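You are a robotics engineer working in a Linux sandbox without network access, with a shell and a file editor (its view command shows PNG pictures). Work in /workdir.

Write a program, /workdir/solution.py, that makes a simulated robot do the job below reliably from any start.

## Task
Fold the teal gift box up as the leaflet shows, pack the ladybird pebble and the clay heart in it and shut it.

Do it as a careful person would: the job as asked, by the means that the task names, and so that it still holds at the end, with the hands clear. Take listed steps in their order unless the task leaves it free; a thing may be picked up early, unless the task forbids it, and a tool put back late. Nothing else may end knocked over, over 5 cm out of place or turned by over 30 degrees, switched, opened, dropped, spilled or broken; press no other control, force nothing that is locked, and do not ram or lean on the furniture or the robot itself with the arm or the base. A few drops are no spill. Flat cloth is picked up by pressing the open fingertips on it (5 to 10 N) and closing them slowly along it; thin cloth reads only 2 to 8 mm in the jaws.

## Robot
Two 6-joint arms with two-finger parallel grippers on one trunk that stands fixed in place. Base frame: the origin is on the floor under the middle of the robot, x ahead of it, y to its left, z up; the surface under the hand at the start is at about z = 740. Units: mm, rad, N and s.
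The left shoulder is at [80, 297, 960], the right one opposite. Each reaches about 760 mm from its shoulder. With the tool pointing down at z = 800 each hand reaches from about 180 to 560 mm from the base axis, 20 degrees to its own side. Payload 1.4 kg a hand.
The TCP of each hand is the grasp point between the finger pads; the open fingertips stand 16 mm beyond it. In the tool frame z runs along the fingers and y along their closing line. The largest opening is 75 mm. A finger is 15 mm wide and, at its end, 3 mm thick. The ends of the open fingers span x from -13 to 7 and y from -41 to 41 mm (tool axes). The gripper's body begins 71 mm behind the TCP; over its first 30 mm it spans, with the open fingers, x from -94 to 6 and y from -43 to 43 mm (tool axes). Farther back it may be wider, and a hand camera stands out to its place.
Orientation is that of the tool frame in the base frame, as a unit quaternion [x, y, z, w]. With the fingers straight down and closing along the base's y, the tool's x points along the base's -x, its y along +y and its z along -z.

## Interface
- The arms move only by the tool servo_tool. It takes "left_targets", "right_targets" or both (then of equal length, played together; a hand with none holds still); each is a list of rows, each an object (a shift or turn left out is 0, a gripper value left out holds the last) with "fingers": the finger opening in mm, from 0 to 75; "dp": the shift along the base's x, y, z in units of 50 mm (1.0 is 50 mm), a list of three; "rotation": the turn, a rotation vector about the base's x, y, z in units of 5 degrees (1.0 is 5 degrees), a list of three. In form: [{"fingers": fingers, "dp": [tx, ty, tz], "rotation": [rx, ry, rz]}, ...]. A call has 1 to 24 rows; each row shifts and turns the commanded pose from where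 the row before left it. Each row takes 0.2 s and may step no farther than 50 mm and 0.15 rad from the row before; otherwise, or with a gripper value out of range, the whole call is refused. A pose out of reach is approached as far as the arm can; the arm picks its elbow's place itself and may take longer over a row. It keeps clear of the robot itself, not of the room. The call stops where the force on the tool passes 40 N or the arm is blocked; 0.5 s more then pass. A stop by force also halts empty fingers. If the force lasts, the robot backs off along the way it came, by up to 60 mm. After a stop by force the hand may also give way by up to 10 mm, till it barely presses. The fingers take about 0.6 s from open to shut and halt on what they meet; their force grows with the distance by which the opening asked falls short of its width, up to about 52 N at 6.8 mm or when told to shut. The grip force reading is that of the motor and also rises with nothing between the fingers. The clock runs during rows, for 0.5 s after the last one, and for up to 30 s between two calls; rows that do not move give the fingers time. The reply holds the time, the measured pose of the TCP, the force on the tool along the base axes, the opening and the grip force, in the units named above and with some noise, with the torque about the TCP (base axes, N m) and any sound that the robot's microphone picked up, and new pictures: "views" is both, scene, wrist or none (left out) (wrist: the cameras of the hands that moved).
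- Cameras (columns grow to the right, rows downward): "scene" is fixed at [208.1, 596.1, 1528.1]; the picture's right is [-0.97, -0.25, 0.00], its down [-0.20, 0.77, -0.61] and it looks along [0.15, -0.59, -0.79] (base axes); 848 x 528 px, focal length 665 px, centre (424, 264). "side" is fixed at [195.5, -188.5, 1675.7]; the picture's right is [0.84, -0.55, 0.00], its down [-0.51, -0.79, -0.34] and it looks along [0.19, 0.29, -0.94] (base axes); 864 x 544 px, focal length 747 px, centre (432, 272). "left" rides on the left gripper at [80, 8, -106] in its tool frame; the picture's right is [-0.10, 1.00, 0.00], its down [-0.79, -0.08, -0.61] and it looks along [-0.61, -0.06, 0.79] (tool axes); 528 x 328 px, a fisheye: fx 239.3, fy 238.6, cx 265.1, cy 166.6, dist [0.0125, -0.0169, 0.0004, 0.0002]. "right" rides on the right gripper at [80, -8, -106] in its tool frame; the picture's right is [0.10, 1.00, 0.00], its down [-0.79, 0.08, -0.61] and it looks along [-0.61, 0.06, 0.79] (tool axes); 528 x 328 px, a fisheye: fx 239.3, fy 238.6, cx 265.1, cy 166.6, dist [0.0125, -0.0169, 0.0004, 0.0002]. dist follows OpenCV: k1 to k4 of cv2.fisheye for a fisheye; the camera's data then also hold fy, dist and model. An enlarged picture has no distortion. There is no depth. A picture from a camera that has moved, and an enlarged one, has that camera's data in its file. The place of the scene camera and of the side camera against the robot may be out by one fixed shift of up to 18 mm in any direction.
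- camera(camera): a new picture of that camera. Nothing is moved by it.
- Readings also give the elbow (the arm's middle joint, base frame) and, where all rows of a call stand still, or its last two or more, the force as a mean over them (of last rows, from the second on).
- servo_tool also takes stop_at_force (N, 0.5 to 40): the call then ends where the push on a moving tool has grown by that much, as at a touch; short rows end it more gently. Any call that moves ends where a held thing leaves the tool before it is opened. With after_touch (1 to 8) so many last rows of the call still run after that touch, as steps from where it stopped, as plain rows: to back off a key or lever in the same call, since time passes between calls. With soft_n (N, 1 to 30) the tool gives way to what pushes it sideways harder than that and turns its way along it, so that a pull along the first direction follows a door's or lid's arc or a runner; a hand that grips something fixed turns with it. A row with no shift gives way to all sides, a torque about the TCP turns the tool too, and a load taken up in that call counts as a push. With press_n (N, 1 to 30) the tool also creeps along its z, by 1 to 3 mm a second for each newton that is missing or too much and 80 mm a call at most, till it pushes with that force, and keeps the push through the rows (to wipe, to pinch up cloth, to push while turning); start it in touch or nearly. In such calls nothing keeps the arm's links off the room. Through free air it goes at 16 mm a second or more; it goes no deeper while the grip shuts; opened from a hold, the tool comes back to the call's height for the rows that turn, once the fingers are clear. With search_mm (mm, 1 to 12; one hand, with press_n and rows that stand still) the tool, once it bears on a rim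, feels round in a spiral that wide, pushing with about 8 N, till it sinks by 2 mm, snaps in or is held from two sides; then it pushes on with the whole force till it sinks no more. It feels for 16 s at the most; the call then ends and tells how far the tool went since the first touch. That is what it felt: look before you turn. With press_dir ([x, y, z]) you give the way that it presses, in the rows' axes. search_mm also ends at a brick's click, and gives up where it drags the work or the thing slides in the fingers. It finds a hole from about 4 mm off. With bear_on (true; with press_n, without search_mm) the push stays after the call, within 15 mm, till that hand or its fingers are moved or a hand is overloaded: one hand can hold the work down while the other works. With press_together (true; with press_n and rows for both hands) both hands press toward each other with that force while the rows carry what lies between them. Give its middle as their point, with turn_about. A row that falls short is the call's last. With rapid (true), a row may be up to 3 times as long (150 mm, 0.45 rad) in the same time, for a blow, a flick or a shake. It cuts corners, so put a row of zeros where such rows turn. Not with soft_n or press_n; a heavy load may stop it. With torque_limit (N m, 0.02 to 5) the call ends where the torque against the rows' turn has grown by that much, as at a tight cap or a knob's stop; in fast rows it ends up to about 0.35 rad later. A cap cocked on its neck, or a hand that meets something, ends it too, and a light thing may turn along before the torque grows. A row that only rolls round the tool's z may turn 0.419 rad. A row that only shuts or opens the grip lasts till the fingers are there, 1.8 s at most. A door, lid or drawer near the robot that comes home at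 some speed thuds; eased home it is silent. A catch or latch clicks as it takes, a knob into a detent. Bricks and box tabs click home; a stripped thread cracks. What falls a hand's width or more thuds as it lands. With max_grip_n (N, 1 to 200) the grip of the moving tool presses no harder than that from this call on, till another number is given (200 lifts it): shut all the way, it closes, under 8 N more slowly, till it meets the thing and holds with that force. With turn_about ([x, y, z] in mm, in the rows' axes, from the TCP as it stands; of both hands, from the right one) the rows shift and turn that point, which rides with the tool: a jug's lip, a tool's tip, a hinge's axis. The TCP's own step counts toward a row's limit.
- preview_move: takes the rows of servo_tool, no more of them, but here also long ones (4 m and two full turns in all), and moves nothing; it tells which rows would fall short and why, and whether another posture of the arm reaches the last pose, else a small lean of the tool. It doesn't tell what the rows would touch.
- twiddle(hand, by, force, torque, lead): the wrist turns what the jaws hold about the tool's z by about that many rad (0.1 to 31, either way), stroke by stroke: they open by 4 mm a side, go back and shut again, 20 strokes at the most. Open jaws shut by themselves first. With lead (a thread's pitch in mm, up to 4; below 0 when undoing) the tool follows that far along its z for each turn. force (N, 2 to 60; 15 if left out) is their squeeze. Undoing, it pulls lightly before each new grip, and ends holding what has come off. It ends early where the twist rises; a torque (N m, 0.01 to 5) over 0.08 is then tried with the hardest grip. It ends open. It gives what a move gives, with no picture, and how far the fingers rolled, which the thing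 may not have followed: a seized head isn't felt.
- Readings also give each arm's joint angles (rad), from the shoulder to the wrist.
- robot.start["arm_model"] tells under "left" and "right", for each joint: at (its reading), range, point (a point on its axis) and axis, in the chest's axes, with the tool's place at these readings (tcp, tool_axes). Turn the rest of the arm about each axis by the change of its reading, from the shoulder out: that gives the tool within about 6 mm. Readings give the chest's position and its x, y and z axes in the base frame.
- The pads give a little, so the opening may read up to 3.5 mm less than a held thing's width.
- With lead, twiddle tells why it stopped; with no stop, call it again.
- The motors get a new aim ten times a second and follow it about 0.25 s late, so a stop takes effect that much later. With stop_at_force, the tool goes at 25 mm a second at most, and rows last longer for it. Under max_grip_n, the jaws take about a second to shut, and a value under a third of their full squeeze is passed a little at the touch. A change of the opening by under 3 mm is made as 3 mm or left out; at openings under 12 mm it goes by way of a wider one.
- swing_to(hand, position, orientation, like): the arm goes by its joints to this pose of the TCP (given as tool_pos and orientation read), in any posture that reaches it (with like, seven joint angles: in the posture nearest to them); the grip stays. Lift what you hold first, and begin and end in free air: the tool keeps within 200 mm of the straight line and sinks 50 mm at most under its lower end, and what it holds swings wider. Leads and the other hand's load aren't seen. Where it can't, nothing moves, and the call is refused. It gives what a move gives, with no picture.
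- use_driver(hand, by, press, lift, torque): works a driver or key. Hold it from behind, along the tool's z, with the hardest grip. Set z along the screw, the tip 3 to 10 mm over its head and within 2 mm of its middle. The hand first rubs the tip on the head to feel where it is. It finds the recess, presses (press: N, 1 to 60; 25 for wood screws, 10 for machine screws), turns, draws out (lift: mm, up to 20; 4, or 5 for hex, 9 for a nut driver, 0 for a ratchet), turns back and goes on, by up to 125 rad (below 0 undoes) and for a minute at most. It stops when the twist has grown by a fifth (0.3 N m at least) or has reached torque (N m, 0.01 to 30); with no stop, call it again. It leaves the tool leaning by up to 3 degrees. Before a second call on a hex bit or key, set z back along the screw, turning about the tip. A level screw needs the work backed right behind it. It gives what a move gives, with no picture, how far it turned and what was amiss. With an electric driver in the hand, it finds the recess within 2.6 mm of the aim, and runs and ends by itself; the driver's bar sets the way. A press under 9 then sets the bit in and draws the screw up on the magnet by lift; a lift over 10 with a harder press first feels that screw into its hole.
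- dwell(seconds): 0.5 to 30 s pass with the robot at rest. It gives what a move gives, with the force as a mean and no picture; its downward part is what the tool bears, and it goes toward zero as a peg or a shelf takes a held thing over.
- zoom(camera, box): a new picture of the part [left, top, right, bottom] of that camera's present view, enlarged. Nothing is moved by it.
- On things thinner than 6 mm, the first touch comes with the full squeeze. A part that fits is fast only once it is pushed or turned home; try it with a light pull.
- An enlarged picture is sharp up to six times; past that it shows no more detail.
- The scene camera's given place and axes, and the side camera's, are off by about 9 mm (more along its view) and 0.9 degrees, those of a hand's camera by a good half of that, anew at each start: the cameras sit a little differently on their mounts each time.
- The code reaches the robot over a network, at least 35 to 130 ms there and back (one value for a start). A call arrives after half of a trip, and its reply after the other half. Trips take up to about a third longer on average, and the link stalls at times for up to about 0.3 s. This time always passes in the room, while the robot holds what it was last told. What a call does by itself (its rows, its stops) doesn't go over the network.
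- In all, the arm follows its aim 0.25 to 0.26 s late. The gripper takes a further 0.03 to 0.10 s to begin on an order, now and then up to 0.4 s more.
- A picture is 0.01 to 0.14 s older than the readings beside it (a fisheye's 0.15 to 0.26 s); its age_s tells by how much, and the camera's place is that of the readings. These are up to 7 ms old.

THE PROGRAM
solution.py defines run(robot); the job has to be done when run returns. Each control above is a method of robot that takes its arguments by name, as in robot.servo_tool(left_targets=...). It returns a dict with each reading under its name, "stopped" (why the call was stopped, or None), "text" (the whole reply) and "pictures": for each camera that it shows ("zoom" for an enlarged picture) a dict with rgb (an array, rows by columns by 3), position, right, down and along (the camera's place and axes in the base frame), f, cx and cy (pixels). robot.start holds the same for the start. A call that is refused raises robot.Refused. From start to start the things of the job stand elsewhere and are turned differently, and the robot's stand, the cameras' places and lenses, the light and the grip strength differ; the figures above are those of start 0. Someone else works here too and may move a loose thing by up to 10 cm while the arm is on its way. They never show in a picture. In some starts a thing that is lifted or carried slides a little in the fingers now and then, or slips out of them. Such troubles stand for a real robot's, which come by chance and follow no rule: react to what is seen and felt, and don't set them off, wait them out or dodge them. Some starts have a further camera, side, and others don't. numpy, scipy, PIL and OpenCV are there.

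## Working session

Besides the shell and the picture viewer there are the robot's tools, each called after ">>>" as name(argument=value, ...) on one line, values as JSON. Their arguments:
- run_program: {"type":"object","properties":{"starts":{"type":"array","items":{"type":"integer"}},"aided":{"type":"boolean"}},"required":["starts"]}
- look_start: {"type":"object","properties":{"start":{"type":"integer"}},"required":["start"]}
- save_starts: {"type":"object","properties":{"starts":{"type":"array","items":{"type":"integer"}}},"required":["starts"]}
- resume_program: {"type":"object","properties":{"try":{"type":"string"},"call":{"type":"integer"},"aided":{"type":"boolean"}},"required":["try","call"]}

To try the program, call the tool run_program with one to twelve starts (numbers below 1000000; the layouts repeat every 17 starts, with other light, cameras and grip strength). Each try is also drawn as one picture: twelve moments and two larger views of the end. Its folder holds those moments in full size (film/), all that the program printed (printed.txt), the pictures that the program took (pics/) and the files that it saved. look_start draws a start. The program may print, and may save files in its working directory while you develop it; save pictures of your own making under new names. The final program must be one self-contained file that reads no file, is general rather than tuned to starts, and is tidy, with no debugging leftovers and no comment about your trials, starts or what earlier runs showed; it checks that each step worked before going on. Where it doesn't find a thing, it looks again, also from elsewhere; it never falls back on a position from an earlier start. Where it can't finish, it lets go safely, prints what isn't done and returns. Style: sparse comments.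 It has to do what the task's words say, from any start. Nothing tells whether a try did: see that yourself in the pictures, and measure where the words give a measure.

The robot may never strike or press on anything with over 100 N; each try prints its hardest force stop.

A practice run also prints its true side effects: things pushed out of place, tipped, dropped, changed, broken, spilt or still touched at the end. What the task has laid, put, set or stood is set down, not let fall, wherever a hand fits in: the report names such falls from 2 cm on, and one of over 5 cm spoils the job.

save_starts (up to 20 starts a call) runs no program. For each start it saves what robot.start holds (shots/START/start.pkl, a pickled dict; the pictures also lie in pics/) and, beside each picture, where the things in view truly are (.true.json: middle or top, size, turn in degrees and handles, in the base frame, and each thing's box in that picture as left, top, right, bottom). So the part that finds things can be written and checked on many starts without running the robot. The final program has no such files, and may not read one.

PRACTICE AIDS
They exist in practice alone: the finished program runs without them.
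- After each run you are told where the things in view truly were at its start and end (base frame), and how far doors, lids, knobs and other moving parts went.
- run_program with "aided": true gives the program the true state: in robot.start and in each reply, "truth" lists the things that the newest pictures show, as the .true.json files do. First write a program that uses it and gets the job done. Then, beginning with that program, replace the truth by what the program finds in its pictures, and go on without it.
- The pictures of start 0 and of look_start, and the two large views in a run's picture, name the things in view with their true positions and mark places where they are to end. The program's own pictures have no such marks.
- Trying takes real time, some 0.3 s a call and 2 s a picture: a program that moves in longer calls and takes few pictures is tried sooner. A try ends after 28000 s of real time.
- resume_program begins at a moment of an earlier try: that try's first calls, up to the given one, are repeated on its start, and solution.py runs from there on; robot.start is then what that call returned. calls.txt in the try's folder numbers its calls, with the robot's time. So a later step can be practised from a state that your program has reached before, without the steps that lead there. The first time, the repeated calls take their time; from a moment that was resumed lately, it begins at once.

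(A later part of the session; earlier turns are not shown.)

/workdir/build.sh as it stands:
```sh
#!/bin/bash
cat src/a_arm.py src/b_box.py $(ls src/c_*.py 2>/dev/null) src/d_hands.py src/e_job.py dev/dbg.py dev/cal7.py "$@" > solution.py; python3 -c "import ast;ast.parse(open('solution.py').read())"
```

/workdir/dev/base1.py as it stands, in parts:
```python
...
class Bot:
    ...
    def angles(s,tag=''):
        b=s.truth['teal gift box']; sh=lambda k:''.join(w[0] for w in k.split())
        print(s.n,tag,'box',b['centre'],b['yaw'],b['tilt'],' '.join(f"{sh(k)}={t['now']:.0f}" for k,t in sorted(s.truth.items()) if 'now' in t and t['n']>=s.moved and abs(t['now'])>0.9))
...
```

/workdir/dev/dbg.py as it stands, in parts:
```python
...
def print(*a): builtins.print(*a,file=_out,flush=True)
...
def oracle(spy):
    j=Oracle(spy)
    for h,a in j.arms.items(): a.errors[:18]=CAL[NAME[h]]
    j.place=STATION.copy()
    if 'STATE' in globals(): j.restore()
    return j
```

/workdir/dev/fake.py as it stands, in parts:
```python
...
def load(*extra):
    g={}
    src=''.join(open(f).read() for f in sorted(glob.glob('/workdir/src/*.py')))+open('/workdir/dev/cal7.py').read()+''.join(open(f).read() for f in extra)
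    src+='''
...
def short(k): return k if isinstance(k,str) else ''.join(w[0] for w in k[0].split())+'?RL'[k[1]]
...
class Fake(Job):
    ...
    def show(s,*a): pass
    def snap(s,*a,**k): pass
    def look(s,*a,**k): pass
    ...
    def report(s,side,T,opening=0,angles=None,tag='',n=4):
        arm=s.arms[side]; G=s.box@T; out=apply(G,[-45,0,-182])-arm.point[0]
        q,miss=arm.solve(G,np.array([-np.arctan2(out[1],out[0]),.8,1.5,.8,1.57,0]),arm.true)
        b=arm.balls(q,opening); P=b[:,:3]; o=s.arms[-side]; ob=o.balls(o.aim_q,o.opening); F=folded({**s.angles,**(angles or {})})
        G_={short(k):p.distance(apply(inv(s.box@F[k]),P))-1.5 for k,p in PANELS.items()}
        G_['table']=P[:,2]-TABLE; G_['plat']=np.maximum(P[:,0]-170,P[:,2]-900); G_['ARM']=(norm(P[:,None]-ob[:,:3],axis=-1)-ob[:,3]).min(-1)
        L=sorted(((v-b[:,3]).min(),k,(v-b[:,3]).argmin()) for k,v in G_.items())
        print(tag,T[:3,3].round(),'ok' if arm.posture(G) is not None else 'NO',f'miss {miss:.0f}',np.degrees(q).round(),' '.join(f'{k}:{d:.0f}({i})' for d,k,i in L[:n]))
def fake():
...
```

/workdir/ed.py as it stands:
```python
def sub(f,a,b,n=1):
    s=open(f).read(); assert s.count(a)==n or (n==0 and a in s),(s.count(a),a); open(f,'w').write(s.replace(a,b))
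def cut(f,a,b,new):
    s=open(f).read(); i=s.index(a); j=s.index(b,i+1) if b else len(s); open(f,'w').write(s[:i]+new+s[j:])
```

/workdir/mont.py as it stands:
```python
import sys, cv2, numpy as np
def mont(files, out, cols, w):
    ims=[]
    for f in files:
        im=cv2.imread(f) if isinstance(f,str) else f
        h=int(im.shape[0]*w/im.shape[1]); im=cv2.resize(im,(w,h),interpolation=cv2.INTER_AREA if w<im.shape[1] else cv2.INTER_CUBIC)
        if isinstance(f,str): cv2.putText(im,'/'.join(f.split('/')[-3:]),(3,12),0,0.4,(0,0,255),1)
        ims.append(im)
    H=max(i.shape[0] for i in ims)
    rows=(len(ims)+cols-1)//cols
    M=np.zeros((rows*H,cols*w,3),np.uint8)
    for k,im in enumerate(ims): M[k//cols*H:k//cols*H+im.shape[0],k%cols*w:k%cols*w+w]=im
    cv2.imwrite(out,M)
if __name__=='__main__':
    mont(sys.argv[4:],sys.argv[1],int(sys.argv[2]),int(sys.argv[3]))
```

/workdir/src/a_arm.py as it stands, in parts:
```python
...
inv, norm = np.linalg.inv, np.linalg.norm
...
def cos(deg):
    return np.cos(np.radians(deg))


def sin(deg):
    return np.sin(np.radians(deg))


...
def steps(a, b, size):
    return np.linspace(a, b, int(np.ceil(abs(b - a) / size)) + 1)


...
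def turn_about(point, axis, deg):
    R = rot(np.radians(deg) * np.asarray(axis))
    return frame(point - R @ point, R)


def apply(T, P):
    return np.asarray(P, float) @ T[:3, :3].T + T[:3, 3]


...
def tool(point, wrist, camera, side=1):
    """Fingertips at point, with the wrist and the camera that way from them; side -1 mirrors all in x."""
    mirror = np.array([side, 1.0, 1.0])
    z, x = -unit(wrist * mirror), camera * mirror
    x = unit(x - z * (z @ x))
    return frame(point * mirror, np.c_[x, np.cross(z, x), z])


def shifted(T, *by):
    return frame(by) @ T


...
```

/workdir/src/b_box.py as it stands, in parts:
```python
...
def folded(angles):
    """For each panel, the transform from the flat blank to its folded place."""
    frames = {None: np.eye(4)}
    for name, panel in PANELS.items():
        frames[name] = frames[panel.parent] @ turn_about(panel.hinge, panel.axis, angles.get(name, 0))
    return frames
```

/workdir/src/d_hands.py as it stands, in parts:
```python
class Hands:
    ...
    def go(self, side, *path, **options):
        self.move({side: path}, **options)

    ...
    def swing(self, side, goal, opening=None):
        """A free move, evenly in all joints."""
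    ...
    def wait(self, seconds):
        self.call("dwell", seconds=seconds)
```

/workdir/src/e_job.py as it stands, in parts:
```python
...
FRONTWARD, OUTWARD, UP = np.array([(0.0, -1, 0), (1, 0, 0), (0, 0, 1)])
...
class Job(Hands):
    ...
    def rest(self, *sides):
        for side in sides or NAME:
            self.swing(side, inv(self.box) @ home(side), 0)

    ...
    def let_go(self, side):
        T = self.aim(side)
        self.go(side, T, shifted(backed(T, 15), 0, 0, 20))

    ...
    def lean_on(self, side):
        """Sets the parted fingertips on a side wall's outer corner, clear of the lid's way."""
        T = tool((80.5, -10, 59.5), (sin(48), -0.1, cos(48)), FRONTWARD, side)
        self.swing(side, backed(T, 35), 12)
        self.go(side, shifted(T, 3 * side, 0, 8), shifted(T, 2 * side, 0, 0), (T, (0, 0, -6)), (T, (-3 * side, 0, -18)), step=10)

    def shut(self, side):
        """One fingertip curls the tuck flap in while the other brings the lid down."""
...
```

```bash
cd /workdir && cat src/e_job.py
```

```text
STATION = np.array([400.0, 0.0, -90.0])
FRONTWARD, OUTWARD, UP = np.array([(0.0, -1, 0), (1, 0, 0), (0, 0, 1)])
LOW_SPOTS = [(side * x, y) for side in NAME for x, y in ((180, -10), (115, -15), (100, -78), (40, -85))]
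SPOTS = LOW_SPOTS + [(side * x, y) for side in NAME for x, y in ((100, 78), (98, 163), (30, 232))]
EAR_WAYS = {
    "back": (((1, 0, 1), FRONTWARD), ((0.7, -0.75, 1), (-0.8, -1, 0))),
    "front": (((0.7, -0.3, 1), OUTWARD), ((0.7, 0.05, 1), OUTWARD)),
}


def home(side):
    return on_table(*STATION) @ tool((240, -20, 150), (0.45, -0.1, 1), FRONTWARD, side)


class Job(Hands):
    def __init__(self, robot):
        super().__init__(robot)
        self.near_edge = 190

    def stroke(self, change, spots):
        """Finds two spots and ways to hold the hands for sliding the blank by change."""
        places = [on_table(*self.place + s * change) for s in steps(0, 1, 1 / max(2, norm(change[:2]) / 14 + abs(change[2]) / 6))]
        tracks = [np.array([apply(B, [*spot, CARD + 1]) for B in places]) for spot in spots]
        tracks = [t for t in tracks if t[:, 0].min() > max(self.near_edge + 25, 250)]
        start = self.place

        @cache
        def way(side, i):
            for wrist, camera in (((-0.1, -0.45 * side, 1), (-0.3, -side, 0)), ((-0.35, -0.3 * side, 1), (-1, -0.7 * side, 0)), ((0.1, -0.7 * side, 1), (0.2, -side, 0))):
                path, fits = [tool(p, wrist, camera) for p in tracks[i]], True
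                for s in (0, 1, 0.5):
                    q = self.arms[side].posture(shifted(path[int(s * (len(path) - 1))], 0, 0, 25)) if fits else None
                    self.place = start + s * change
                    fits = q is not None and self.room(side, [q], alone=True).min() > 12
                self.place = start
                if fits:
                    return [inv(self.box) @ T for T in path]

        strain = lambda side, i: np.max(norm(tracks[i][:, :2] - (420, -170 * side), axis=1)) ** 2
        pairs = [(l, r) for l, r in product(range(len(tracks)), repeat=2) if (tracks[l] - tracks[r])[:, 1].min() > 130 and norm(tracks[l][0] - tracks[r][0]) > 190]
        for l, r in sorted(pairs, key=lambda p: strain(-1, p[0]) + strain(1, p[1])):
            if way(-1, l) and way(1, r):
                return {-1: way(-1, l), 1: way(1, r)}

    def slide(self, goal, spots):
        """Presses both hands' tips on the flat card and slides it toward goal."""
        whole = np.r_[goal[:2] - self.place[:2], wrap(goal[2] - self.place[2])]
        for parts in range(int(abs(whole[2]) / 70) + 1, 9):
            change = whole / (1, 1, parts)
            paths = self.stroke(change, spots)
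            if paths:
                break
        else:
            raise Trouble("the blank lies out of reach")
        press = np.array([0, 0, -7.0])
        for side, p in paths.items():
            self.swing(side, shifted(p[0], 0, 0, 30), 0)
        self.move({side: [shifted(p[0], 0, 0, 8), p[0], (p[0], press)] for side, p in paths.items()}, step=15)
        for side, p in paths.items():
            ways = [unit((B - A)[:3, 3]) for A, B in zip(p, p[1:])]
            p = [(shifted(T, *4 * way), press + 3.2 * way) for T, way in zip(p[1:], ways)]
            paths[side] = p + [p[-1], p[-1][0], shifted(p[-1][0], 0, 0, 12), shifted(p[-1][0], 0, 0, 30)]
        self.move(paths)
        self.place = self.place + change

    def rest(self, *sides):
        for side in sides or NAME:
            self.swing(side, inv(self.box) @ home(side), 0)

    def hold(self, side, x, y, load=(0, 0, -20), wrist=(0.75, -0.1, 1), camera=OUTWARD):
        T = shifted(tool((x, y, CARD), wrist, camera, side), 0, 0, 2)
        self.swing(side, shifted(backed(T, 15), 0, 0, 20), 0)
        self.go(side, shifted(T, 0, 0, 8), T, (T, (0, 0, load[2])), (T, load), step=15)

    def let_go(self, side):
        T = self.aim(side)
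        self.go(side, T, shifted(backed(T, 15), 0, 0, 20))

    def crease(self, name, point):
        """The hinge's frame at a point of the flap: origin, function of the angle giving the flap's way, radius."""
        panel = PANELS[name]
        T = folded(self.angles)[panel.parent]
        point = np.array([*point, CARD / 2])
        radius = (point - panel.hinge) @ panel.out
        return apply(T, point - radius * panel.out), lambda a: T[:3, :3] @ (cos(a) * panel.out + sin(a) * np.array(UP)), radius

    def prise(self, side, name, edge, by, lean=0, gap=4.0):
        """One finger presses the card down behind the crease, the other grips the flap's cut edge, and the hand rolls."""
        panel = PANELS[name]
        camera = side * OUTWARD if panel.out[1] else FRONTWARD
        edge = np.array([*edge, CARD])
        upright = tool(edge + 5.5 * sin(lean) * UP, cos(lean) * UP + sin(lean) * camera, camera)

        def rolled(a, span, at_heel, at_edge, push=0, gap=0):
            heel = edge - (span - gap - 3) * panel.out
            T = turn_about(heel, panel.axis, a - 2.4) @ shifted(upright, *(gap - span / 2) * panel.out)
            return T, np.r_[-(at_heel + at_edge) * UP - push * panel.out, np.cross(heel - T[:3, 3], (at_edge - at_heel) * UP)]

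        T, load = rolled(0, 75, 22, 4, gap=gap)
        self.swing(side, shifted(T, 0, 0, 25), 75)
        self.go(side, shifted(T, 0, 0, 6), T, (T, load), step=10)
        span = 74 - gap
        self.go(side, *[(*rolled(0, span, 22, 4, 2), 0)] * 5, max_grip_n=11)
        with suppress(Trouble):
            for a in steps(6, by, 6):
                self.go(side, *[(*rolled(b, span - b / 10, 25, -3, 4), 0) for b in (a - 4, a - 2, a)], max_grip_n=11 + a / 30)
                self.show("prise", side)
            self.wait(1.5)
        self.snap("prise", side)
        T, load = self.aim(side), rolled(a, span, 25, -3, 3)[1]
        self.go(side, (T, load / 2, 75), (T, load / 4), T, shifted(backed(T, 15), 0, 0, 20), max_grip_n=200)

    def sweep(self, side, name, point, wrist, camera, end, forces, bite=9, openings=(0, 0)):
        """The path of a finger that hooks the flap's edge and then follows its outer face round the hinge."""
        origin, way, radius = self.crease(name, point)
        T, start = tool((0, 0, 0), wrist, camera, side), self.angles[name]
        slant = np.degrees(np.arctan2(-T[:3, 2] @ way(90), -T[:3, 2] @ way(0)))
        across = T[:3, 1] * np.sign(T[:3, 1] @ way(slant + 90))
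        path = []
        for a in steps(start, end, min(6, 800 / radius)):
            finger, opening = max(a, slant), round(np.interp(a, (60, 110), openings) / 5) * 5
            tip = origin + radius * way(a) - bite * way(finger) + np.interp(a - slant, (0, 90), (0 if opening else 4, 1.5)) * way(finger - 90)
            tip[2] = max(tip[2], 4)
            path.append((shifted(T, *tip + across * opening / 2), np.interp(a, (start, start + 20, 100), (0, *forces)) * way(finger + 85), opening))
        return shifted(path[0][0], *8 * unit(way(slant - 90) * (1, 1, 0))), path

    def ear_path(self, side, wall):
        """A fingertip takes the ear round low down, where the push has little leverage on the wall."""
        name, sign = (wall + " ear", side), PANELS[wall].out[1]
        first, last = (tool((0, 0, 0), *way, side) for way in EAR_WAYS[wall])
        path = []
        for a in steps(self.angles[name] - 15, 162, 10):
            lean = min(self.angles[wall], 78) + np.interp(a, (-15, 15, 90, 150), (0, 10, 2, -6))
            T = blend(first, last, np.interp(a, (15, 125), (0, 1)))
            ear = folded({wall: lean, name: a})[name]
            push = ear[:3, 2]
            tip = apply(ear, (side * 114, sign * 63, 0)) - push * (np.abs(push @ T[:3, :2]) @ (5.5, 2.7))
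            path.append((shifted(T, *tip), push * np.interp(a - self.angles[name], (0, 20, 70), (0, 3, 1.8))))
        return path

    def fold_ear(self, side, wall):
        path = self.ear_path(side, wall)
        self.swing(side, shifted(backed(path[0][0], 30), *20 * PANELS[wall].out), 0)
        self.go(side, shifted(path[0][0], *10 * PANELS[wall].out), *path, step=12)
        self.wait(4)
        self.snap("ear", side)
        back = [T for T, _ in path[:-11:-1]]
        self.go(side, *back, backed(back[-1], 30))

    def roll_path(self, side):
        """One finger stands the side flap up and takes its edge round over the ears, while the other backs the outer wall."""
        names = [(part, side) for part in ("outer", "top", "inner")]
        start = np.array([self.angles[name] for name in names])
        keys = []  # the leading tip's place, the fingers' slant and forward lean, the opening, the push
        for outer in [start[0], *steps(start[0] + 8, 84, 8)]:
            angles = np.r_[outer, start[1:] + 9 * (outer > start[0])]
            edge, slant = apply(folded(dict(zip(names, angles)))[names[2]], (side * 210.7, 6, 0)), max(angles.sum(), 55)
            x, z = side * edge[0] - 12 * cos(slant) + 2.5, max(edge[2] - 12 * sin(slant) - 2, 5)
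            keys.append((x, 6 + outer / 5, z, 55, 34 + outer / 12, np.interp(outer, (40, 84), (0, 56)), *1.6 * (outer > start[0]) * np.array([-sin(slant), cos(slant)])))
        keys += [(46, 26, 88, 62, 42, 64, -1.5, -1), (38, 32, 68, 64, 44, 64, 0, -2), (38, 32, 60, 66, 45, 54, 0, -2), (41, 32, 46, 70, 45, 50, 0, -2),
                 (50, 32, 28, 80, 46, 38, 0, -1), (60, 32, 18, 90, 46, 28, 0, 0)]
        path = []
        for x, y, z, slant, lean, opening, *push in keys:
            middle = x + opening / 2 * sin(slant), y, z - opening / 2 * cos(slant)
            T = tool(middle, (cos(slant), -sin(lean) / cos(lean), sin(slant)), FRONTWARD, side)
            path.append((T, (side * push[0], 0, push[1]), opening))
        return path

    def brace(self, side, *walls):
        """The fingers' slanted backs bear on the ears' edges and draw them in, which stands the long walls up."""
        path = []
        for s in steps(0, 1, 0.15):
            frames = folded({**self.angles, **{wall: self.angles[wall] * (1 - s) + 91 * s for wall in walls}})
            spots = np.array([apply(frames[wall + " ear", side], (side * 116, 97 * PANELS[wall].out[1], 1.5)) for wall in walls])
            T = shifted(tool((-18, 0, 4), (sin(48), 0, cos(48)), UP, side), *spots.mean(0))
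            path.append((T, (0, 0, -10 * len(walls)), np.clip(np.ptp(spots[:, 1]) - 5, 0, 75)))
        T, load, opening = path[0]
        self.swing(side, shifted(T, 0, 0, 25), opening)
        self.go(side, shifted(T, 0, 0, 6), T, *path, path[-1], step=10)

    def steady(self, side, force=6, y=-14, lean=43):
        """Takes hold of a finished side wall."""
        T = tool((79.6, y, 43), (0, -sin(lean), cos(lean)), FRONTWARD, side)
        self.swing(side, shifted(T, 0, -12, 42), 30)
        self.go(side, T, T, step=15)
        self.grip(side, 0, 25)
        self.go(side, (T, (0, 0, -force)))

    def drag(self, side, place):
        """Moves the tray by the wall in this hand."""
        T = inv(self.box) @ on_table(*place) @ self.aim(side)
        self.go(side, T, T, step=12)
        self.place = np.array(place, float)

    def release(self, side):
        T = self.aim(side)
        self.go(side, T, T)
        self.grip(side, 30)
        self.go(side, shifted(T, 0, -5, 15), shifted(T, 0, -15, 48), step=15)

    def roll(self, side):
        path = self.roll_path(side)
        before = shifted(path[0][0], 14 * side, 0, 0)
        self.swing(side, backed(before, 30), 0)
        self.go(side, before, *path, step=10)
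        self.show("roll", side); self.snap("roll", side, -side)
        self.latch(side)

    def raise_front(self):
        self.hold(-1, 50, 18, (0, -3, -20), (0.4, -0.03, 1))
        before, path = self.sweep(1, "front", (55, -110), (0.7, -0.22, 1), OUTWARD, 132, (6, 3.5), 10, (75, 35))
        self.swing(1, shifted(before, 0, 0, 25), 75)
        self.go(1, before, *path)
        self.wait(8)
        self.snap("front", 1)
        self.go(1, *[p[0] for p in path[:-12:-1]], backed(path[-11][0], 40))
        self.let_go(-1)

    def latch(self, side):
        """The palm presses the rolled wall's ridge while the jaws rock its foot across the slot, till the tab clicks."""
        def astride(tilt, force=0, opening=None):
            T = tool((76 + 85 * tilt, 32, 13 if force else 18), (-tilt, -sin(46), cos(46)), FRONTWARD, side)
            return T, np.r_[-force * UP, np.cross(85 * T[:3, 2], force * UP)], opening

        clicks = self.clicks
        self.go(side, *[astride(0.05, 0, 20)] * 3, *[astride(0.08, 0, 12)] * 4)
        snug = (self.arms[side].opening - 7) / 65
        tilts = snug + steps(0.015, -0.06, 0.004)
        self.go(side, astride(tilts[0], 5))
        for force in (25, 27, 30, 32):
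            self.go(side, *[astride(tilt, force) for tilt in tilts])
            self.show("latch", side); self.snap("latch", -side)
            tilts = tilts[::-1]
            if self.clicks > clicks:
                break
        self.go(side, *[astride(0.02, 26)] * 10)
        self.snap("latch", -side)
        self.go(side, astride(0.02), *[astride(0.02, 0, 26)] * 3, shifted(astride(0.02)[0], 0, 0, 62))

    def bend_tuck(self, side):
        """Pinches the tuck flap and tips it forward; then the upper finger alone takes it on round."""
        def hand(tuck, lid, force=0):
            follow = np.interp(tuck, (0, 84, 150), (0, 84, 60))
            opening = 3 + 34 * sin(tuck - follow)
            T = folded({**self.angles, "lid": lid, "tuck": tuck})["tuck"] @ turn_about(np.array([0, 237, 0]), OUTWARD, follow - tuck)
            pinch = np.interp(tuck, (65, 84), (1, 0))
            push = np.r_[(1 - pinch) * np.array([0, -cos(max(tuck + lid, 108)), -sin(max(tuck + lid, 108))]) + pinch * np.array([0, 0.45, 0]), 33 * pinch, 0, 0]
            return T @ tool((32, 237, opening / 2), (sin(40), cos(40), 0), OUTWARD, side), force * push, opening if tuck > 84 else None

        T = hand(self.angles["tuck"], self.angles["lid"])[0]
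        self.swing(side, backed(T, 48), 36)
        self.go(side, T, T, step=20)
        self.grip(side, 0, 30)
        self.go(side, *[hand(a, np.interp(a, (110, 135), (-3, -10)), 6) for a in steps(self.angles["tuck"], 150, 6)])
        self.wait(4)
        self.show("tuck", side); self.snap("tuck", side, -side)
        path = [hand(a, np.interp(a, (110, 150), (-3, -10)))[0] for a in steps(150, 110, 8)]
        self.go(side, *path, shifted(path[-1], 0, 0, 15), shifted(backed(path[-1], 55), 0, 0, 10), step=12)

    def fold_wing(self, side):
        """One finger takes the wing round, then the jaws squeeze it against the lid."""
        lid = folded(self.angles)["lid"]

        def hand(a, opening):
            return lid @ tool((74 + 33 * cos(a), 146, 34 * sin(a) - 3 * cos(a) - opening / 2), (sin(72), cos(72), 0), OUTWARD, side)

        push = lambda a: np.interp(a, (0, 25, 110, 140), (0, 2.8, 2.8, 0)) * np.array([-side * sin(a), -cos(a), 0])
        path = [(hand(a, opening), push(a), opening) for a in steps(self.angles["wing", side], 170, 10) for opening in [np.interp(a, (100, 170), (55, 8))]]
        self.swing(side, shifted(backed(path[0][0], 25), 0, 20, 0), 55)
        self.go(side, shifted(path[0][0], 0, 10, 0), *path, step=12)
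        self.wait(4)
        self.show("wing", side); self.snap("wing", side, -side)
        back = [(T, (0, 0, 0), opening) for T, _, opening in path[:-10:-1]]
        self.go(side, *back, backed(back[-1][0], 45))

    def lean_on(self, side):
        """Sets the parted fingertips on a side wall's outer corner, clear of the lid's way."""
        T = tool((80.5, -10, 59.5), (sin(48), -0.1, cos(48)), FRONTWARD, side)
        self.swing(side, backed(T, 35), 12)
        self.go(side, shifted(T, 3 * side, 0, 8), shifted(T, 2 * side, 0, 0), (T, (0, 0, -6)), (T, (-3 * side, 0, -18)), step=10)

    def shut(self, side):
        """One fingertip curls the tuck flap in while the other brings the lid down."""
        def hand(lid, tuck, force=0):
            frames, lean = folded({**self.angles, "lid": lid, "tuck": tuck}), lid / 3
            front, across = apply(frames["tuck"], (0, 242, -0.5)), np.array([0, cos(lean), sin(lean)])
            opening = apply(inv(frames["lid"]), front)[2] / cos(lid + lean * -1) + max(0, 112 - tuck) / 3
            T = tool(front + across * opening / 2, (0.5, -sin(lean), cos(lean)), OUTWARD, side)
            return T, force * frames["lid"][:3, :3] @ (0, -1, 0.15 * (tuck > 112)), opening

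        lid, tuck = self.angles["lid"], self.angles["tuck"]
        path = [hand(lid, a, np.interp(a, (tuck, 118), (1, 4.2))) for a in steps(tuck, 118, 6)]
        path += [hand(a, 118, 4.2) for a in steps(lid, 60, 4)[1:]]
        self.swing(side, shifted(path[0][0], 0, 0, 30), path[0][2])
        self.go(side, shifted(path[0][0], 0, 0, 6), *path, step=12)
        self.show("shut", side); self.snap("shut", side, -side)
        T, _, opening = path[-1]
        across = np.array([0, cos(20), sin(20)])
        heel = T[:3, 3] + opening / 2 * across
        path = []
        for a in steps(60, 92, 4):
            wide = np.interp(a, (60, 68), (opening, 70))
            move = apply(turn_about(np.array([0, 49, 62.5]), OUTWARD, a - 60), heel) - heel - (wide - opening) / 2 * across
            path.append((shifted(T, *move), (0, 0, -5), wide))
        self.go(side, *path, (path[-1][0], (0, 0, -15)))
        self.wait(8)
        self.show("shut", side); self.snap("shut", side, -side)
        self.go(side, path[-1][0], shifted(path[-1][0], 0, -10, 70))
```

```bash
cd /workdir && cat t11.py last.sh ed.py; ls runs/087_start7; tail -20 runs/087_start7/out.txt | cut -c1-220
```

```text
import sys; sys.path.insert(0,'dev')
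from fake import load
globals().update(load('runs/083_start7/mark_rollL.txt'))
j=fake(); j.place=np.array([440.,0,-90]); j.angles.update(front=89,back=90)
j.steady(-1)
for slant,cam in ((78,FRONTWARD),(84,FRONTWARD),(90,FRONTWARD),(90,-FRONTWARD)):
  for a in (0,40,80,110,145):
    T=folded({**j.angles,'lid':-3,'tuck':a})['tuck']@tool((47,240,1.5),(sin(slant),cos(slant),0),cam,1)
    j.report(1,T,3,dict(tuck=a,lid=-3),f'{slant} {cam[1]} {a}',4)
#!/bin/bash
d=$(ls -dt runs/*/ | head -1); echo $d; sed -E 's/ (feL|beL|oL|tL|iL|feR|beR|oR|tR|iR|front|back)=(8[6-9]|9[0-4])//g' $d/out.txt; tail -5 $d/printed.txt; python3 mont.py v/m.png ${1:-4} ${2:-440} $d/p*.jpg 2>/dev/null
def sub(f,a,b,n=1):
    s=open(f).read(); assert s.count(a)==n or (n==0 and a in s),(s.count(a),a); open(f,'w').write(s.replace(a,b))
def cut(f,a,b,new):
    s=open(f).read(); i=s.index(a); j=s.index(b,i+1) if b else len(s); open(f,'w').write(s[:i]+new+s[j:])
calls.txt
film
film.png
log.pkl
mark_held.txt
mark_tuck.txt
mark_wings.txt
out.txt
p286_look.jpg
p294_look.jpg
p298_tr.jpg
p299_tr.jpg
p300_tr.jpg
p301_tr.jpg
p302_tr.jpg
p303_tr.jpg
p304_tr.jpg
p305_tr.jpg
p306_tr.jpg
p308_tuck.jpg
p309_tuck.jpg
p310_tr.jpg
p311_tr.jpg
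p312_tr.jpg
p316_look.jpg
p321_wing.jpg
p322_wing.jpg
p331_look.jpg
p340_look.jpg
p344_wing.jpg
p345_wing.jpg
p355_look.jpg
p361_look.jpg
pics
printed.txt
solution.py
   305 24 [ 36.  36. 133.] e [4. 9. 8.] [ 2.  0. -2.] F [-0. -3.  2.] o 34.9 g 2.1 [439.0, -2.0, 741.0] -91.0 front=89 back=88 lid=-9 tuck=122 feL=90 beL=90 oL=90 tL=92 iL=89 tR=92
   306 27 [ 36.  46. 133.] e [ 4. 15. 15.] [ 4.  0. -2.] F [ 0. -3.  2.] o 38.1 g 1.0 [439.0, -2.0, 741.0] -91.0 front=89 back=86 lid=-14 tuck=124 feL=90 beL=90 oL=90 tL=92 iL=89 tR=92
307 tuck R p [ 36.1  46.2 132.5] err [ 4.1 14.7 15.4] F [-0.3 -2.5  1.8] o 38.1 g 1.5 q [ 36.  21. 135. -42.  84. -72.]
309 t=524 tuck [439.0, -2.0, 741.0] -91.0 0 front=89 back=86 lid=-14 tuck=124 feL=90 beL=90 oL=90 tL=92 iL=89 tR=92
   310 3 [ 31.  32. 140.] e [-1.  7. 17.] [ 3.  1. -1.] F [0. 1. 4.] o 38.1 g 0.5 [439.0, -2.0, 741.0] -91.0 front=89 back=87 lid=-6 tuck=102 feL=90 beL=90 oL=90 tL=92 iL=89 tR=92
   311 6 [ 31.  21. 145.] e [-1.  2.  7.] [ 1.  1. -0.] F [1. 1. 4.] o 37.9 g 0.1 [439.0, -2.0, 741.0] -91.0 front=89 back=89 tuck=82 feL=90 beL=90 oL=90 tL=92 iL=89 tR=92
   312 9 [ 68. -21. 157.] e [ 0.  0. -4.] [-0. -0. -0.] F [-3.  3. -3.] o 37.8 g 0.2 [439.0, -2.0, 741.0] -91.0 front=89 back=90 tuck=73 feL=90 beL=90 oL=90 tL=92 iL=89 tR=92
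316 t=530 look [439.0, -2.0, 741.0] -91.0 0 front=89 back=90 tuck=73 feL=90 beL=90 oL=90 tL=92 iL=89 tR=92
MARK tuck 316
320 wing R p [44.7 46.4 96.7] err [ 3.2  0.3 -1.8] F [ 1.8 -2.7  0.9] o 7.5 g 1.1 q [ 14.  40. 105.  -5.  25. -53.]
322 t=547 wing [439.0, -2.0, 742.0] -92.0 0 front=90 back=90 tuck=70 feL=90 beL=90 oL=90 tL=92 iL=88 wR=171 oR=90 tR=92 iR=88
331 t=559 look [439.0, -2.0, 741.0] -92.0 0 front=90 back=90 tuck=70 feL=90 oL=90 tL=91 iL=89 wR=100 oR=90 tR=92 iR=88
340 t=573 look [439.0, 0.0, 742.0] -91.0 0 front=90 back=90 tuck=71 oL=90 tL=91 iL=89 feR=89 wR=99 oR=90 tR=92 iR=89
343 wing L p [-48.3  46.3  96. ] err [-6.8 -0.4 -2.5] F [-3.1 -4.7  1.8] o 7.0 g 1.8 q [ 12.  43.  98.   8.  21. -55.]
345 t=587 wing [439.0, 0.0, 743.0] -91.0 1 front=90 back=90 wL=170 oL=90 tL=91 iL=89 feR=90 wR=99 oR=90 tR=93 iR=88
355 t=603 look [440.0, 0.0, 741.0] -91.0 0 front=90 tuck=68 wL=99 oL=90 tL=91 iL=89 feR=89 wR=99 oR=90 tR=91 iR=88
MARK wings 355
357 lean L p [-83.8 -13.8  55.1] err [-3.3 -3.8 -4.4] F [-6.2 -1.5 21.2] o 13.0 g 4.7 q [ 11.  41. 104.  16.  45.  22.]
361 t=608 look [441.0, -1.0, 741.0] -91.0 0 front=90 back=90 tuck=68 wL=99 oL=90 tL=92 iL=87 wR=99 oR=90 tR=91 iR=88
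TROUBLE the right arm can't reach [482.  -1. 943.]
```

```bash
cd /workdir && cat > t12.py <<'E'
import sys; sys.path.insert(0,'dev')
from fake import load
globals().update(load('runs/087_start7/mark_wings.txt'))
j=fake(); j.angles.update(front=89,back=90); print(j.place,{short(k):round(v) for k,v in j.angles.items()})
j.lean_on(-1); self=j; side=1
def hand(lid, tuck, force=0):
    frames, lean = folded({**self.angles, "lid": lid, "tuck": tuck}), max(lid,30) / 3+max(0,118-tuck)/8
    front, across = apply(frames["tuck"], (0, 242, -0.5)), np.array([0, cos(lean), sin(lean)])
    opening = apply(inv(frames["lid"]), front)[2] / cos(lid + lean * -1) + max(0, 112 - tuck) / 3
    T = tool(front + across * opening / 2, (0.5, -sin(lean), cos(lean)), OUTWARD, side)
    return T, opening
for lid,tuck in ((0,68),(0,90),(0,118),(20,118),(40,118),(60,118)):
    T,o=hand(lid,tuck); j.report(1,T,o,dict(lid=lid,tuck=tuck),f'{lid} {tuck} o{o:.0f}')
T,o=hand(0,68); j.report(1,shifted(T,0,0,30),o)
j.report(1,shifted(T,0,0,20),o)
E
python3 t12.py; python3 mont.py v/m.png 2 700 runs/087_start7/p355_look.jpg runs/087_start7/p361_look.jpg
```

```text
[440.5  -0.4 -91. ] {'front': 89, 'back': 90, 'lid': -1, 'tuck': 68, 'feL': 90, 'beL': 90, 'wL': 99, 'oL': 90, 'tL': 91, 'iL': 89, 'feR': 89, 'beR': 89, 'wR': 99, 'oR': 90, 'tR': 91, 'iR': 88}
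0 68 o52 [  0.  40. 180.] ok miss 0 [ 37.  32.  77.  40.  80. -58.] tuck:-1(0) lid:31(8) wR:68(0) wL:72(0)
0 90 o48 [  0.  34. 164.] ok miss 0 [ 37.  33.  77.  40.  78. -57.] tuck:-0(0) lid:13(8) wR:62(0) wL:66(0)
0 118 o36 [  0.  33. 144.] ok miss 0 [ 36.  36.  76.  41.  76. -57.] lid:-6(8) tuck:-2(9) wR:53(2) wL:61(1)
20 118 o36 [  0.   8. 128.] ok miss 0 [ 38.  33.  86.  34.  77. -55.] lid:-6(9) tuck:-4(9) wR:48(14) wL:59(11)
40 118 o40 [  0.  -8. 105.] ok miss 0 [ 40.  29.  97.  23.  80. -54.] lid:-3(8) tuck:-2(0) wR:35(28) front:41(0)
60 118 o47 [  0. -14.  80.] ok miss 0 [ 43.  28. 108.   9.  85. -54.] tuck:-3(0) lid:-2(8) front:12(0) wR:30(27)
 [  0.  40. 210.] ok miss 0 [ 37.  32.  70.  47.  80. -58.] tuck:25(0) lid:56(0) wR:86(0) wL:89(0)
 [  0.  40. 200.] ok miss 0 [ 37.  32.  73.  45.  80. -58.] tuck:16(0) lid:48(0) wR:79(0) wL:83(0)
```

View /workdir/v/m.png

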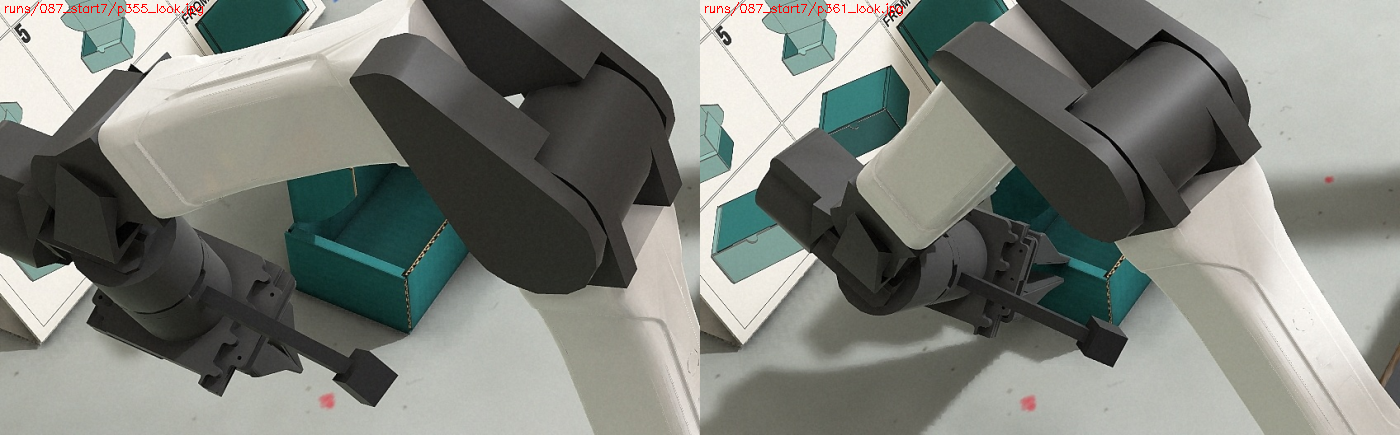

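```bash
cd /workdir && python3 - <<'E'
from ed import *
sub('src/e_job.py','"tuck": tuck}), lid / 3\n','"tuck": tuck}), max(lid, 30) / 3 + max(0, 118 - tuck) / 8\n')
E
cat > dev/x2.py <<'E'
def main(spy):
    j=oracle(spy); j.angles.update(front=89,back=90)
    j.lean_on(-1); j.show('lean',-1); j.look(); j.trace=3; j.shut(1); j.let_go(-1); j.rest(); j.look(); j.wait(10); j.look()
E
./build.sh runs/087_start7/mark_wings.txt dev/x2.py
```

```text
(no output)
```

>>> resume_program(try="087_start7", call=355, aided=true)

```text
start 7: the program ran to its end; ended at 668 s after 42 calls; force stops 0; side effects: none; picture: runs/088_start7/film.png
truly, at the start (base frame, mm): teal gift box middle [364.0, -8.0, 741.0], turned -98.0 degrees; ladybird pebble middle [286.0, 249.0, 751.0], turned -126.0 degrees; teal gift box inside top [368.0, -8.0, 743.0], turned -98.0 degrees; clay heart middle [290.0, -398.0, 748.0], turned -104.0 degrees; teal gift box right inner wall middle [340.0, -187.0, 741.0], turned to -0.0 degrees (shut 90.0, open 0.0); teal gift box right wall top middle [345.0, -154.0, 741.0], turned to -0.0 degrees (shut 90.0, open 0.0); teal gift box right outer wall middle [349.0, -121.0, 741.0], turned to -0.0 degrees (shut 90.0, open 0.0); teal gift box right back ear middle [428.0, -118.0, 741.0], turned to 0.0 degrees (shut 90.0, open 0.0); teal gift box right lid wing middle [507.0, -122.0, 741.0], turned to 0.0 degrees (shut 90.0, open 0.0); teal gift box right front ear middle [273.0, -98.0, 741.0], turned to -0.0 degrees (shut 90.0, open 0.0); teal gift box left front ear middle [300.0, 103.0, 741.0], turned to -0.0 degrees (shut 90.0, open 0.0); teal gift box front wall middle [286.0, 3.0, 741.0], turned to 0.0 degrees (shut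 90.0, open 0.0); teal gift box back wall middle [443.0, -18.0, 741.0], turned to -0.0 degrees (shut 90.0, open 0.0); teal gift box left outer wall middle [379.0, 105.0, 741.0], turned to -0.0 degrees (shut 90.0, open 0.0); teal gift box left wall top middle [384.0, 139.0, 741.0], turned to -0.0 degrees (shut 90.0, open 0.0); teal gift box lid middle [520.0, -28.0, 741.0], turned to -0.0 degrees (shut 90.0, open 0.0)
truly, at the end (base frame, mm): teal gift box middle [445.0, -4.0, 741.0], turned -90.0 degrees; ladybird pebble middle [286.0, 249.0, 751.0], turned -126.0 degrees; teal gift box inside top [449.0, -4.0, 743.0], turned -90.0 degrees; clay heart middle [290.0, -398.0, 748.0], turned -104.0 degrees; teal gift box right wall top middle [444.0, -84.0, 802.0], turned to 90.9 degrees (shut 90.0, open 0.0); teal gift box right lid wing middle [442.0, -72.0, 814.0], turned to 99.3 degrees (shut 90.0, open 0.0); teal gift box left wall top middle [445.0, 76.0, 802.0], turned to 92.9 degrees (shut 90.0, open 0.0); teal gift box left lid wing middle [443.0, 65.0, 814.0], turned to 99.2 degrees (shut 90.0, open 0.0); teal gift box right outer wall middle [444.0, -87.0, 772.0], turned to 89.6 degrees (shut 90.0, open 0.0); teal gift box right inner wall middle [444.0, -80.0, 773.0], turned to 88.4 degrees (shut 90.0, open 0.0); teal gift box left outer wall middle [445.0, 80.0, 772.0], turned to 89.6 degrees (shut 90.0, open 0.0); teal gift box left inner wall middle [445.0, 73.0, 772.0], turned to 86.4 degrees (shut 90.0, open 0.0); teal gift box tuck flap middle [394.0, -4.0, 847.0], turned to 66.0 degrees (shut 90.0, open 0.0); teal gift box lid middle [455.0, -4.0, 831.0], turned to 51.7 degrees (shut 90.0, open 0.0); teal gift box front wall middle [396.0, -4.0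, 772.0], turned to 90.7 degrees (shut 90.0, open 0.0); white one-by-four window frame middle [322.0, -493.0, 761.0], turned 93.0 degrees
truly, parts that move: teal gift box right inner wall turns from 90 (shut) to 0 (open) degrees: -0 at the start, -0 to 88.8 on the way, 88.4 at the end; teal gift box right wall top turns from 90 (shut) to 0 (open) degrees: -0 at the start, -0 to 92.6 on the way, 90.9 at the end; teal gift box right outer wall turns from 90 (shut) to 0 (open) degrees: -0 at the start, -0 to 90.4 on the way, 89.6 at the end; teal gift box right back ear turns from 90 (shut) to 0 (open) degrees: 0 at the start, 0 to 89.4 on the way, 89.4 at the end; teal gift box right lid wing turns from 90 (shut) to 0 (open) degrees: 0 at the start, 0 to 172 on the way, 99.3 at the end; teal gift box right front ear turns from 90 (shut) to 0 (open) degrees: -0 at the start, -0 to 89.4 on the way, 89.4 at the end; teal gift box left front ear turns from 90 (shut) to 0 (open) degrees: -0 at the start, -0 to 90.6 on the way, 90.5 at the end; teal gift box front wall turns from 90 (shut) to 0 (open) degrees: 0 at the start, 0 to 91.3 on the way, 90.7 at the end
```

```bash
cd /workdir && ./last.sh 4 440
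```

```text
runs/088_start7/
357 lean L p [-83.7 -13.2  55.5] err [-3.2 -3.2 -4. ] F [-4.7 -0.2 20.1] o 13.0 g 5.3 q [ 11.  41. 104.  16.  45.  22.]
362 t=608 look [441.0, -1.0, 741.0] -91.0 0 tuck=68 wL=99 wR=99
   365 3 [ -0.  36. 175.] e [-0. -4. -2.] [-1. -0.  0.] F [ 5. -5.  0.] o 51.5 g 0.0 [441.0, -1.0, 741.0] -91.0 tuck=79 wL=99 wR=99
   366 6 [  2.  31. 160.] e [ 2. -5. -5.] [-1. -1. -0.] F [ 0. -0.  2.] o 48.6 g 0.0 [441.0, -1.0, 741.0] -91.0 lid=4 tuck=95 wL=99 wR=99
   367 9 [  2.  26. 147.] e [ 2. -8. -6.] [-2. -1. -0.] F [ 0. -0.  3.] o 40.2 g 0.1 [441.0, -1.0, 741.0] -91.0 lid=7 tuck=111 wL=99 wR=99
   368 12 [  2.  16. 137.] e [  2. -12.  -5.] [-3. -1. -0.] F [-4.  7.  5.] o 37.1 g 0.4 [441.0, -1.0, 741.0] -91.0 lid=14 tuck=116 wL=99 wR=99
   369 15 [  1.   4. 128.] e [  1. -10.  -5.] [-2. -1. -0.] F [-1.  3.  5.] o 35.8 g 1.0 [441.0, -1.0, 741.0] -91.0 lid=22 tuck=116 wL=99 wR=99
   370 18 [  1.   0. 123.] e [ 1. -2.  2.] [-0. -0. -0.] F [-2.  1.  6.] o 36.2 g 2.5 [441.0, -1.0, 741.0] -91.0 lid=27 tuck=116 wL=99 wR=99
   371 21 [  2.  -5. 114.] e [2. 1. 6.] [ 0. -0. -0.] F [ 0. -1.  4.] o 38.9 g 8.6 [441.0, -1.0, 741.0] -91.0 lid=34 tuck=116 wL=99 wR=99
   372 24 [  2. -10. 103.] e [2. 2. 8.] [ 1. -0. -1.] F [ 1. -1.  6.] o 42.9 g 5.1 [441.0, -1.0, 741.0] -91.0 lid=42 tuck=116 wL=99 wR=99
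   373 27 [  2. -11.  90.] e [ 2.  3. 10.] [ 1. -0. -1.] F [ 0. -2.  7.] o 47.0 g 6.2 [441.0, -1.0, 741.0] -91.0 lid=52 tuck=116 wL=99 wR=99
373 shut R p [  2.1 -11.4  89.9] err [2.1 2.5 9.7] F [ 0.2 -2.   7.3] o 47.0 g 6.2 q [ 43.  27. 108.  10.  85. -54.]
375 t=628 shut [441.0, -1.0, 741.0] -91.0 0 lid=52 tuck=116 wL=99 wR=99
   376 3 [  0. -25.  75.] e [0. 3. 4.] [ 1. -0. -0.] F [-0.  2.  5.] o 70.6 g 2.1 [441.0, -1.0, 741.0] -91.0 lid=59 tuck=98 wL=99 wR=99
  >> 377 stopped in row 3 (right hand): the held thing left the tool; the commanded pose is now the measured one
   378 6 [ -0. -31.  58.] e [-0.  0. -2.] [ 0. -0.  0.] F [0. 1. 5.] o 70.2 g 0.8 [445.0, -4.0, 741.0] -90.0 lid=82 tuck=70 wL=99 wR=99
   379 9 [ -1. -31.  57.] e [-1.  1.  6.] [1. 0. 0.] F [ 1.  0. 11.] o 70.2 g 1.4 [445.0, -4.0, 741.0] -90.0 lid=83 tuck=66 wL=99 wR=99
   380 12 [  2. -34.  51.] e [ 2. -2.  1.] [-0. -1.  0.] F [ 3. -4. 18.] o 70.6 g 2.8 [445.0, -4.0, 741.0] -90.0 lid=84 tuck=63 wL=99 wR=99
381 shut R p [  1.6 -34.3  51.2] err [ 1.5 -2.   0.7] F [ 3.4 -3.9 18.7] o 70.7 g 3.8 q [ 45.  29. 115.   2.  86. -52.]
383 t=643 shut [445.0, -4.0, 741.0] -90.0 0 lid=85 tuck=63 wL=99 wR=99
392 t=656 look [445.0, -4.0, 741.0] -90.0 0 lid=52 tuck=66 wL=99 wR=99
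397 t=668 look [445.0, -4.0, 741.0] -90.0 0 lid=52 tuck=66 wL=99 wR=99
```

View /workdir/v/m.png

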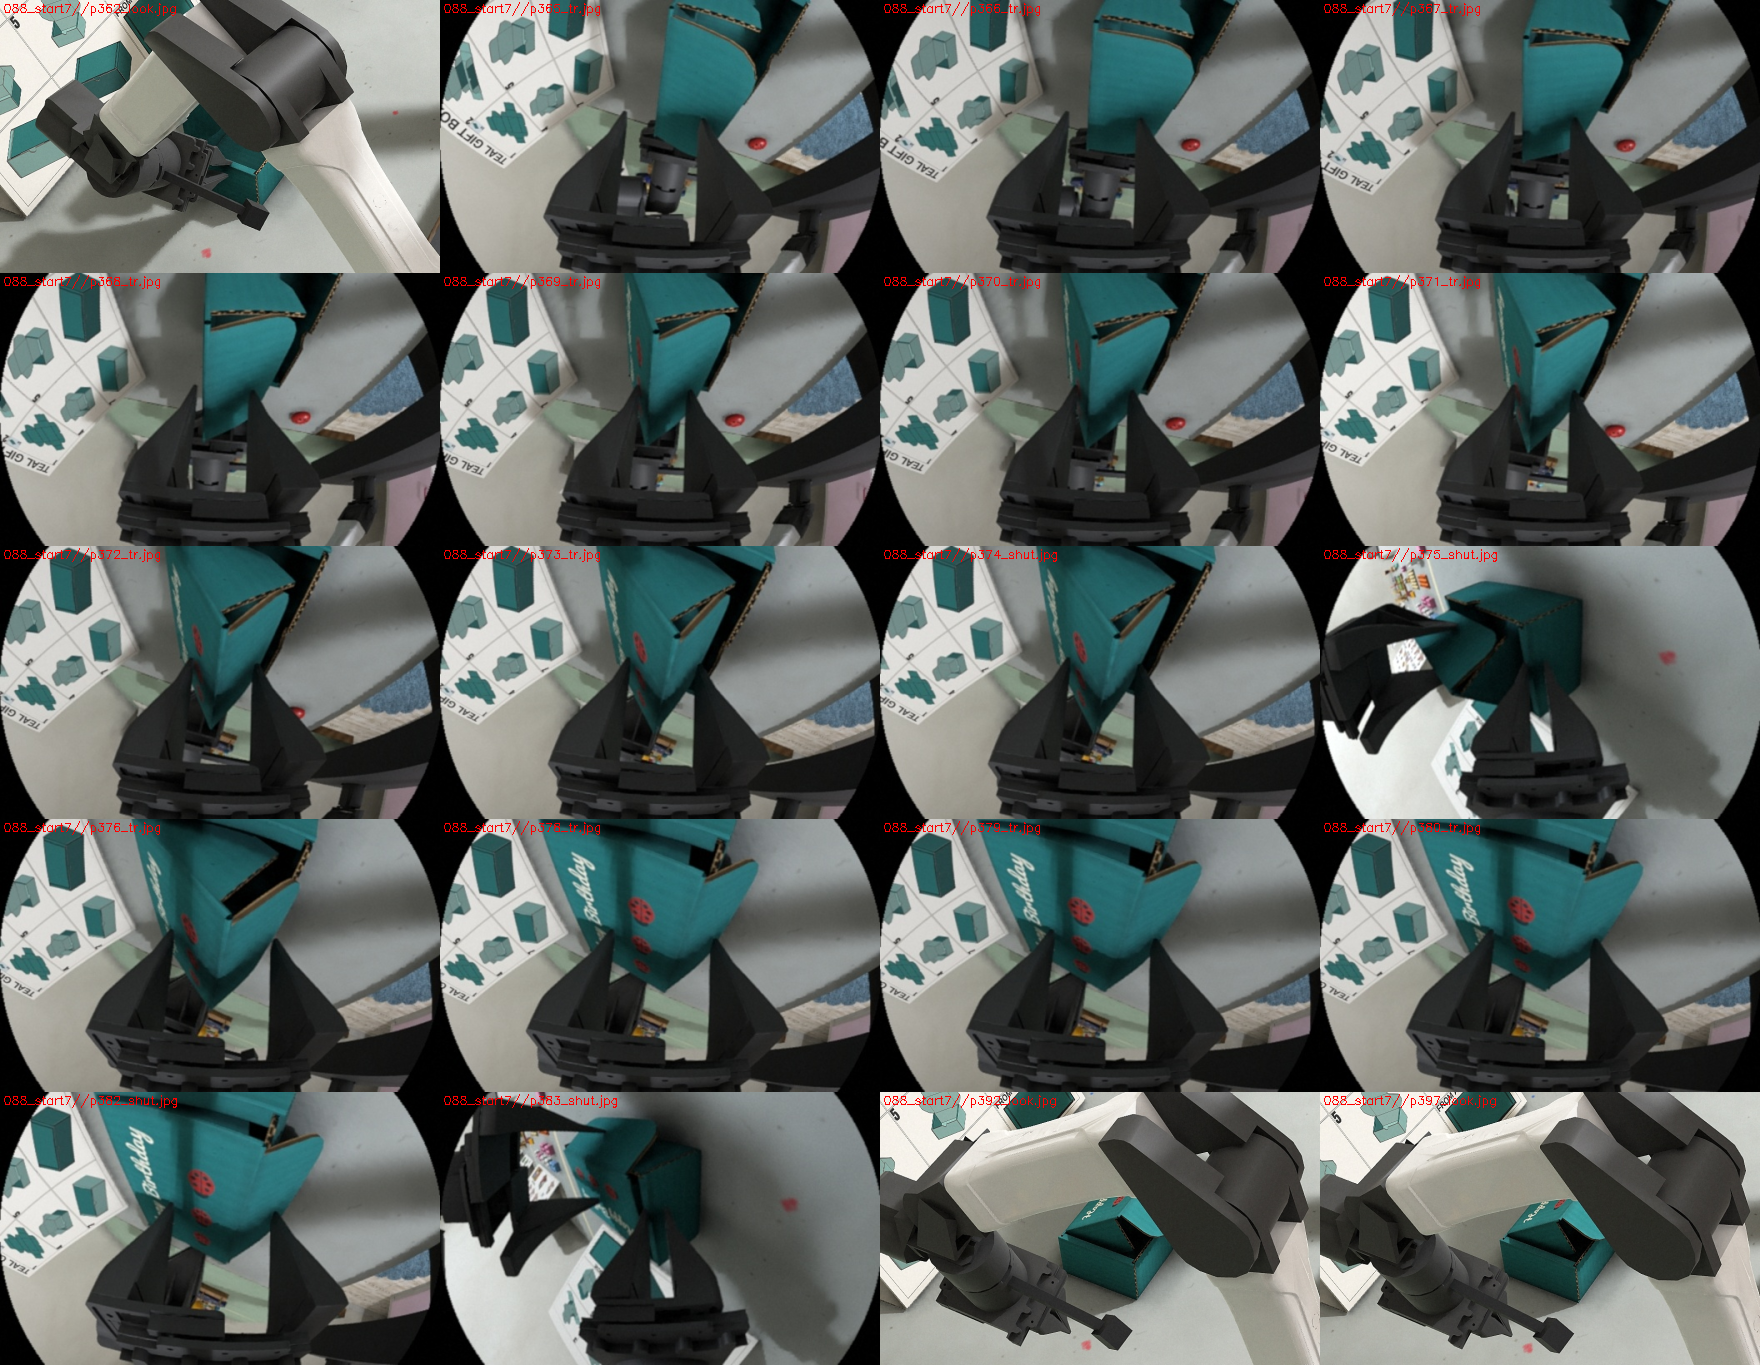

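```bash
cd /workdir && python3 - <<'E'
from ed import *
cut('src/e_job.py','    def shut(self, side):',None,'''    def shut(self, side):
        """One fingertip curls the tuck flap in while the other brings the lid down."""
        def hand(heel, lean, opening):
            return tool(heel - opening / 2 * np.array([0, cos(lean), sin(lean)]), (0.5, -sin(lean), cos(lean)), OUTWARD, side)

        lid, tuck, path = self.angles["lid"], self.angles["tuck"], []
        for lid, curl in [*product([lid], steps(tuck, 118, 6)), *product(steps(lid, 72, 4)[1:], [118])]:
            frames, lean = folded({**self.angles, "lid": lid, "tuck": curl}), np.interp(lid, (30, 55, 72), (10, 18, 14)) + (118 - curl) / 8
            front = apply(frames["tuck"], (0, 240, -0.5))
            opening = apply(inv(frames["lid"]), front)[2] / cos(lid - lean) + max(0, 112 - curl) / 3
            heel = front + opening * np.array([0, cos(lean), sin(lean)])
            push = frames["lid"][:3, :3] @ (0, -np.interp(curl, (tuck, 118), (1, 4.2)), np.interp(lid, (20, 50), (0, 2)) * (curl > 112))
            path.append((hand(heel, lean, opening), push, opening))
        self.swing(side, shifted(path[0][0], 0, 0, 30), path[0][2])
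        self.go(side, shifted(path[0][0], 0, 0, 6), *path, step=12)
        self.show("shut", side); self.snap("shut", side, -side)
        path = []
        for lid in steps(72, 93, 2):
            lean, wide = np.interp(lid, (72, 78), (14, -6)), np.interp(lid, (76, 82), (opening, 75))
            path.append((hand(apply(turn_about(np.array([0, 49, 62.5]), OUTWARD, lid - 72), heel), lean, wide), (0, 0, -6), wide))
        self.go(side, *path, (path[-1][0], (0, 0, -15)))
        self.wait(8)
        self.show("shut", side); self.snap("shut", side, -side)
        self.go(side, path[-1][0], shifted(path[-1][0], 0, -10, 70))
''')
E
./build.sh runs/087_start7/mark_wings.txt dev/x2.py
```

```text
(no output)
```

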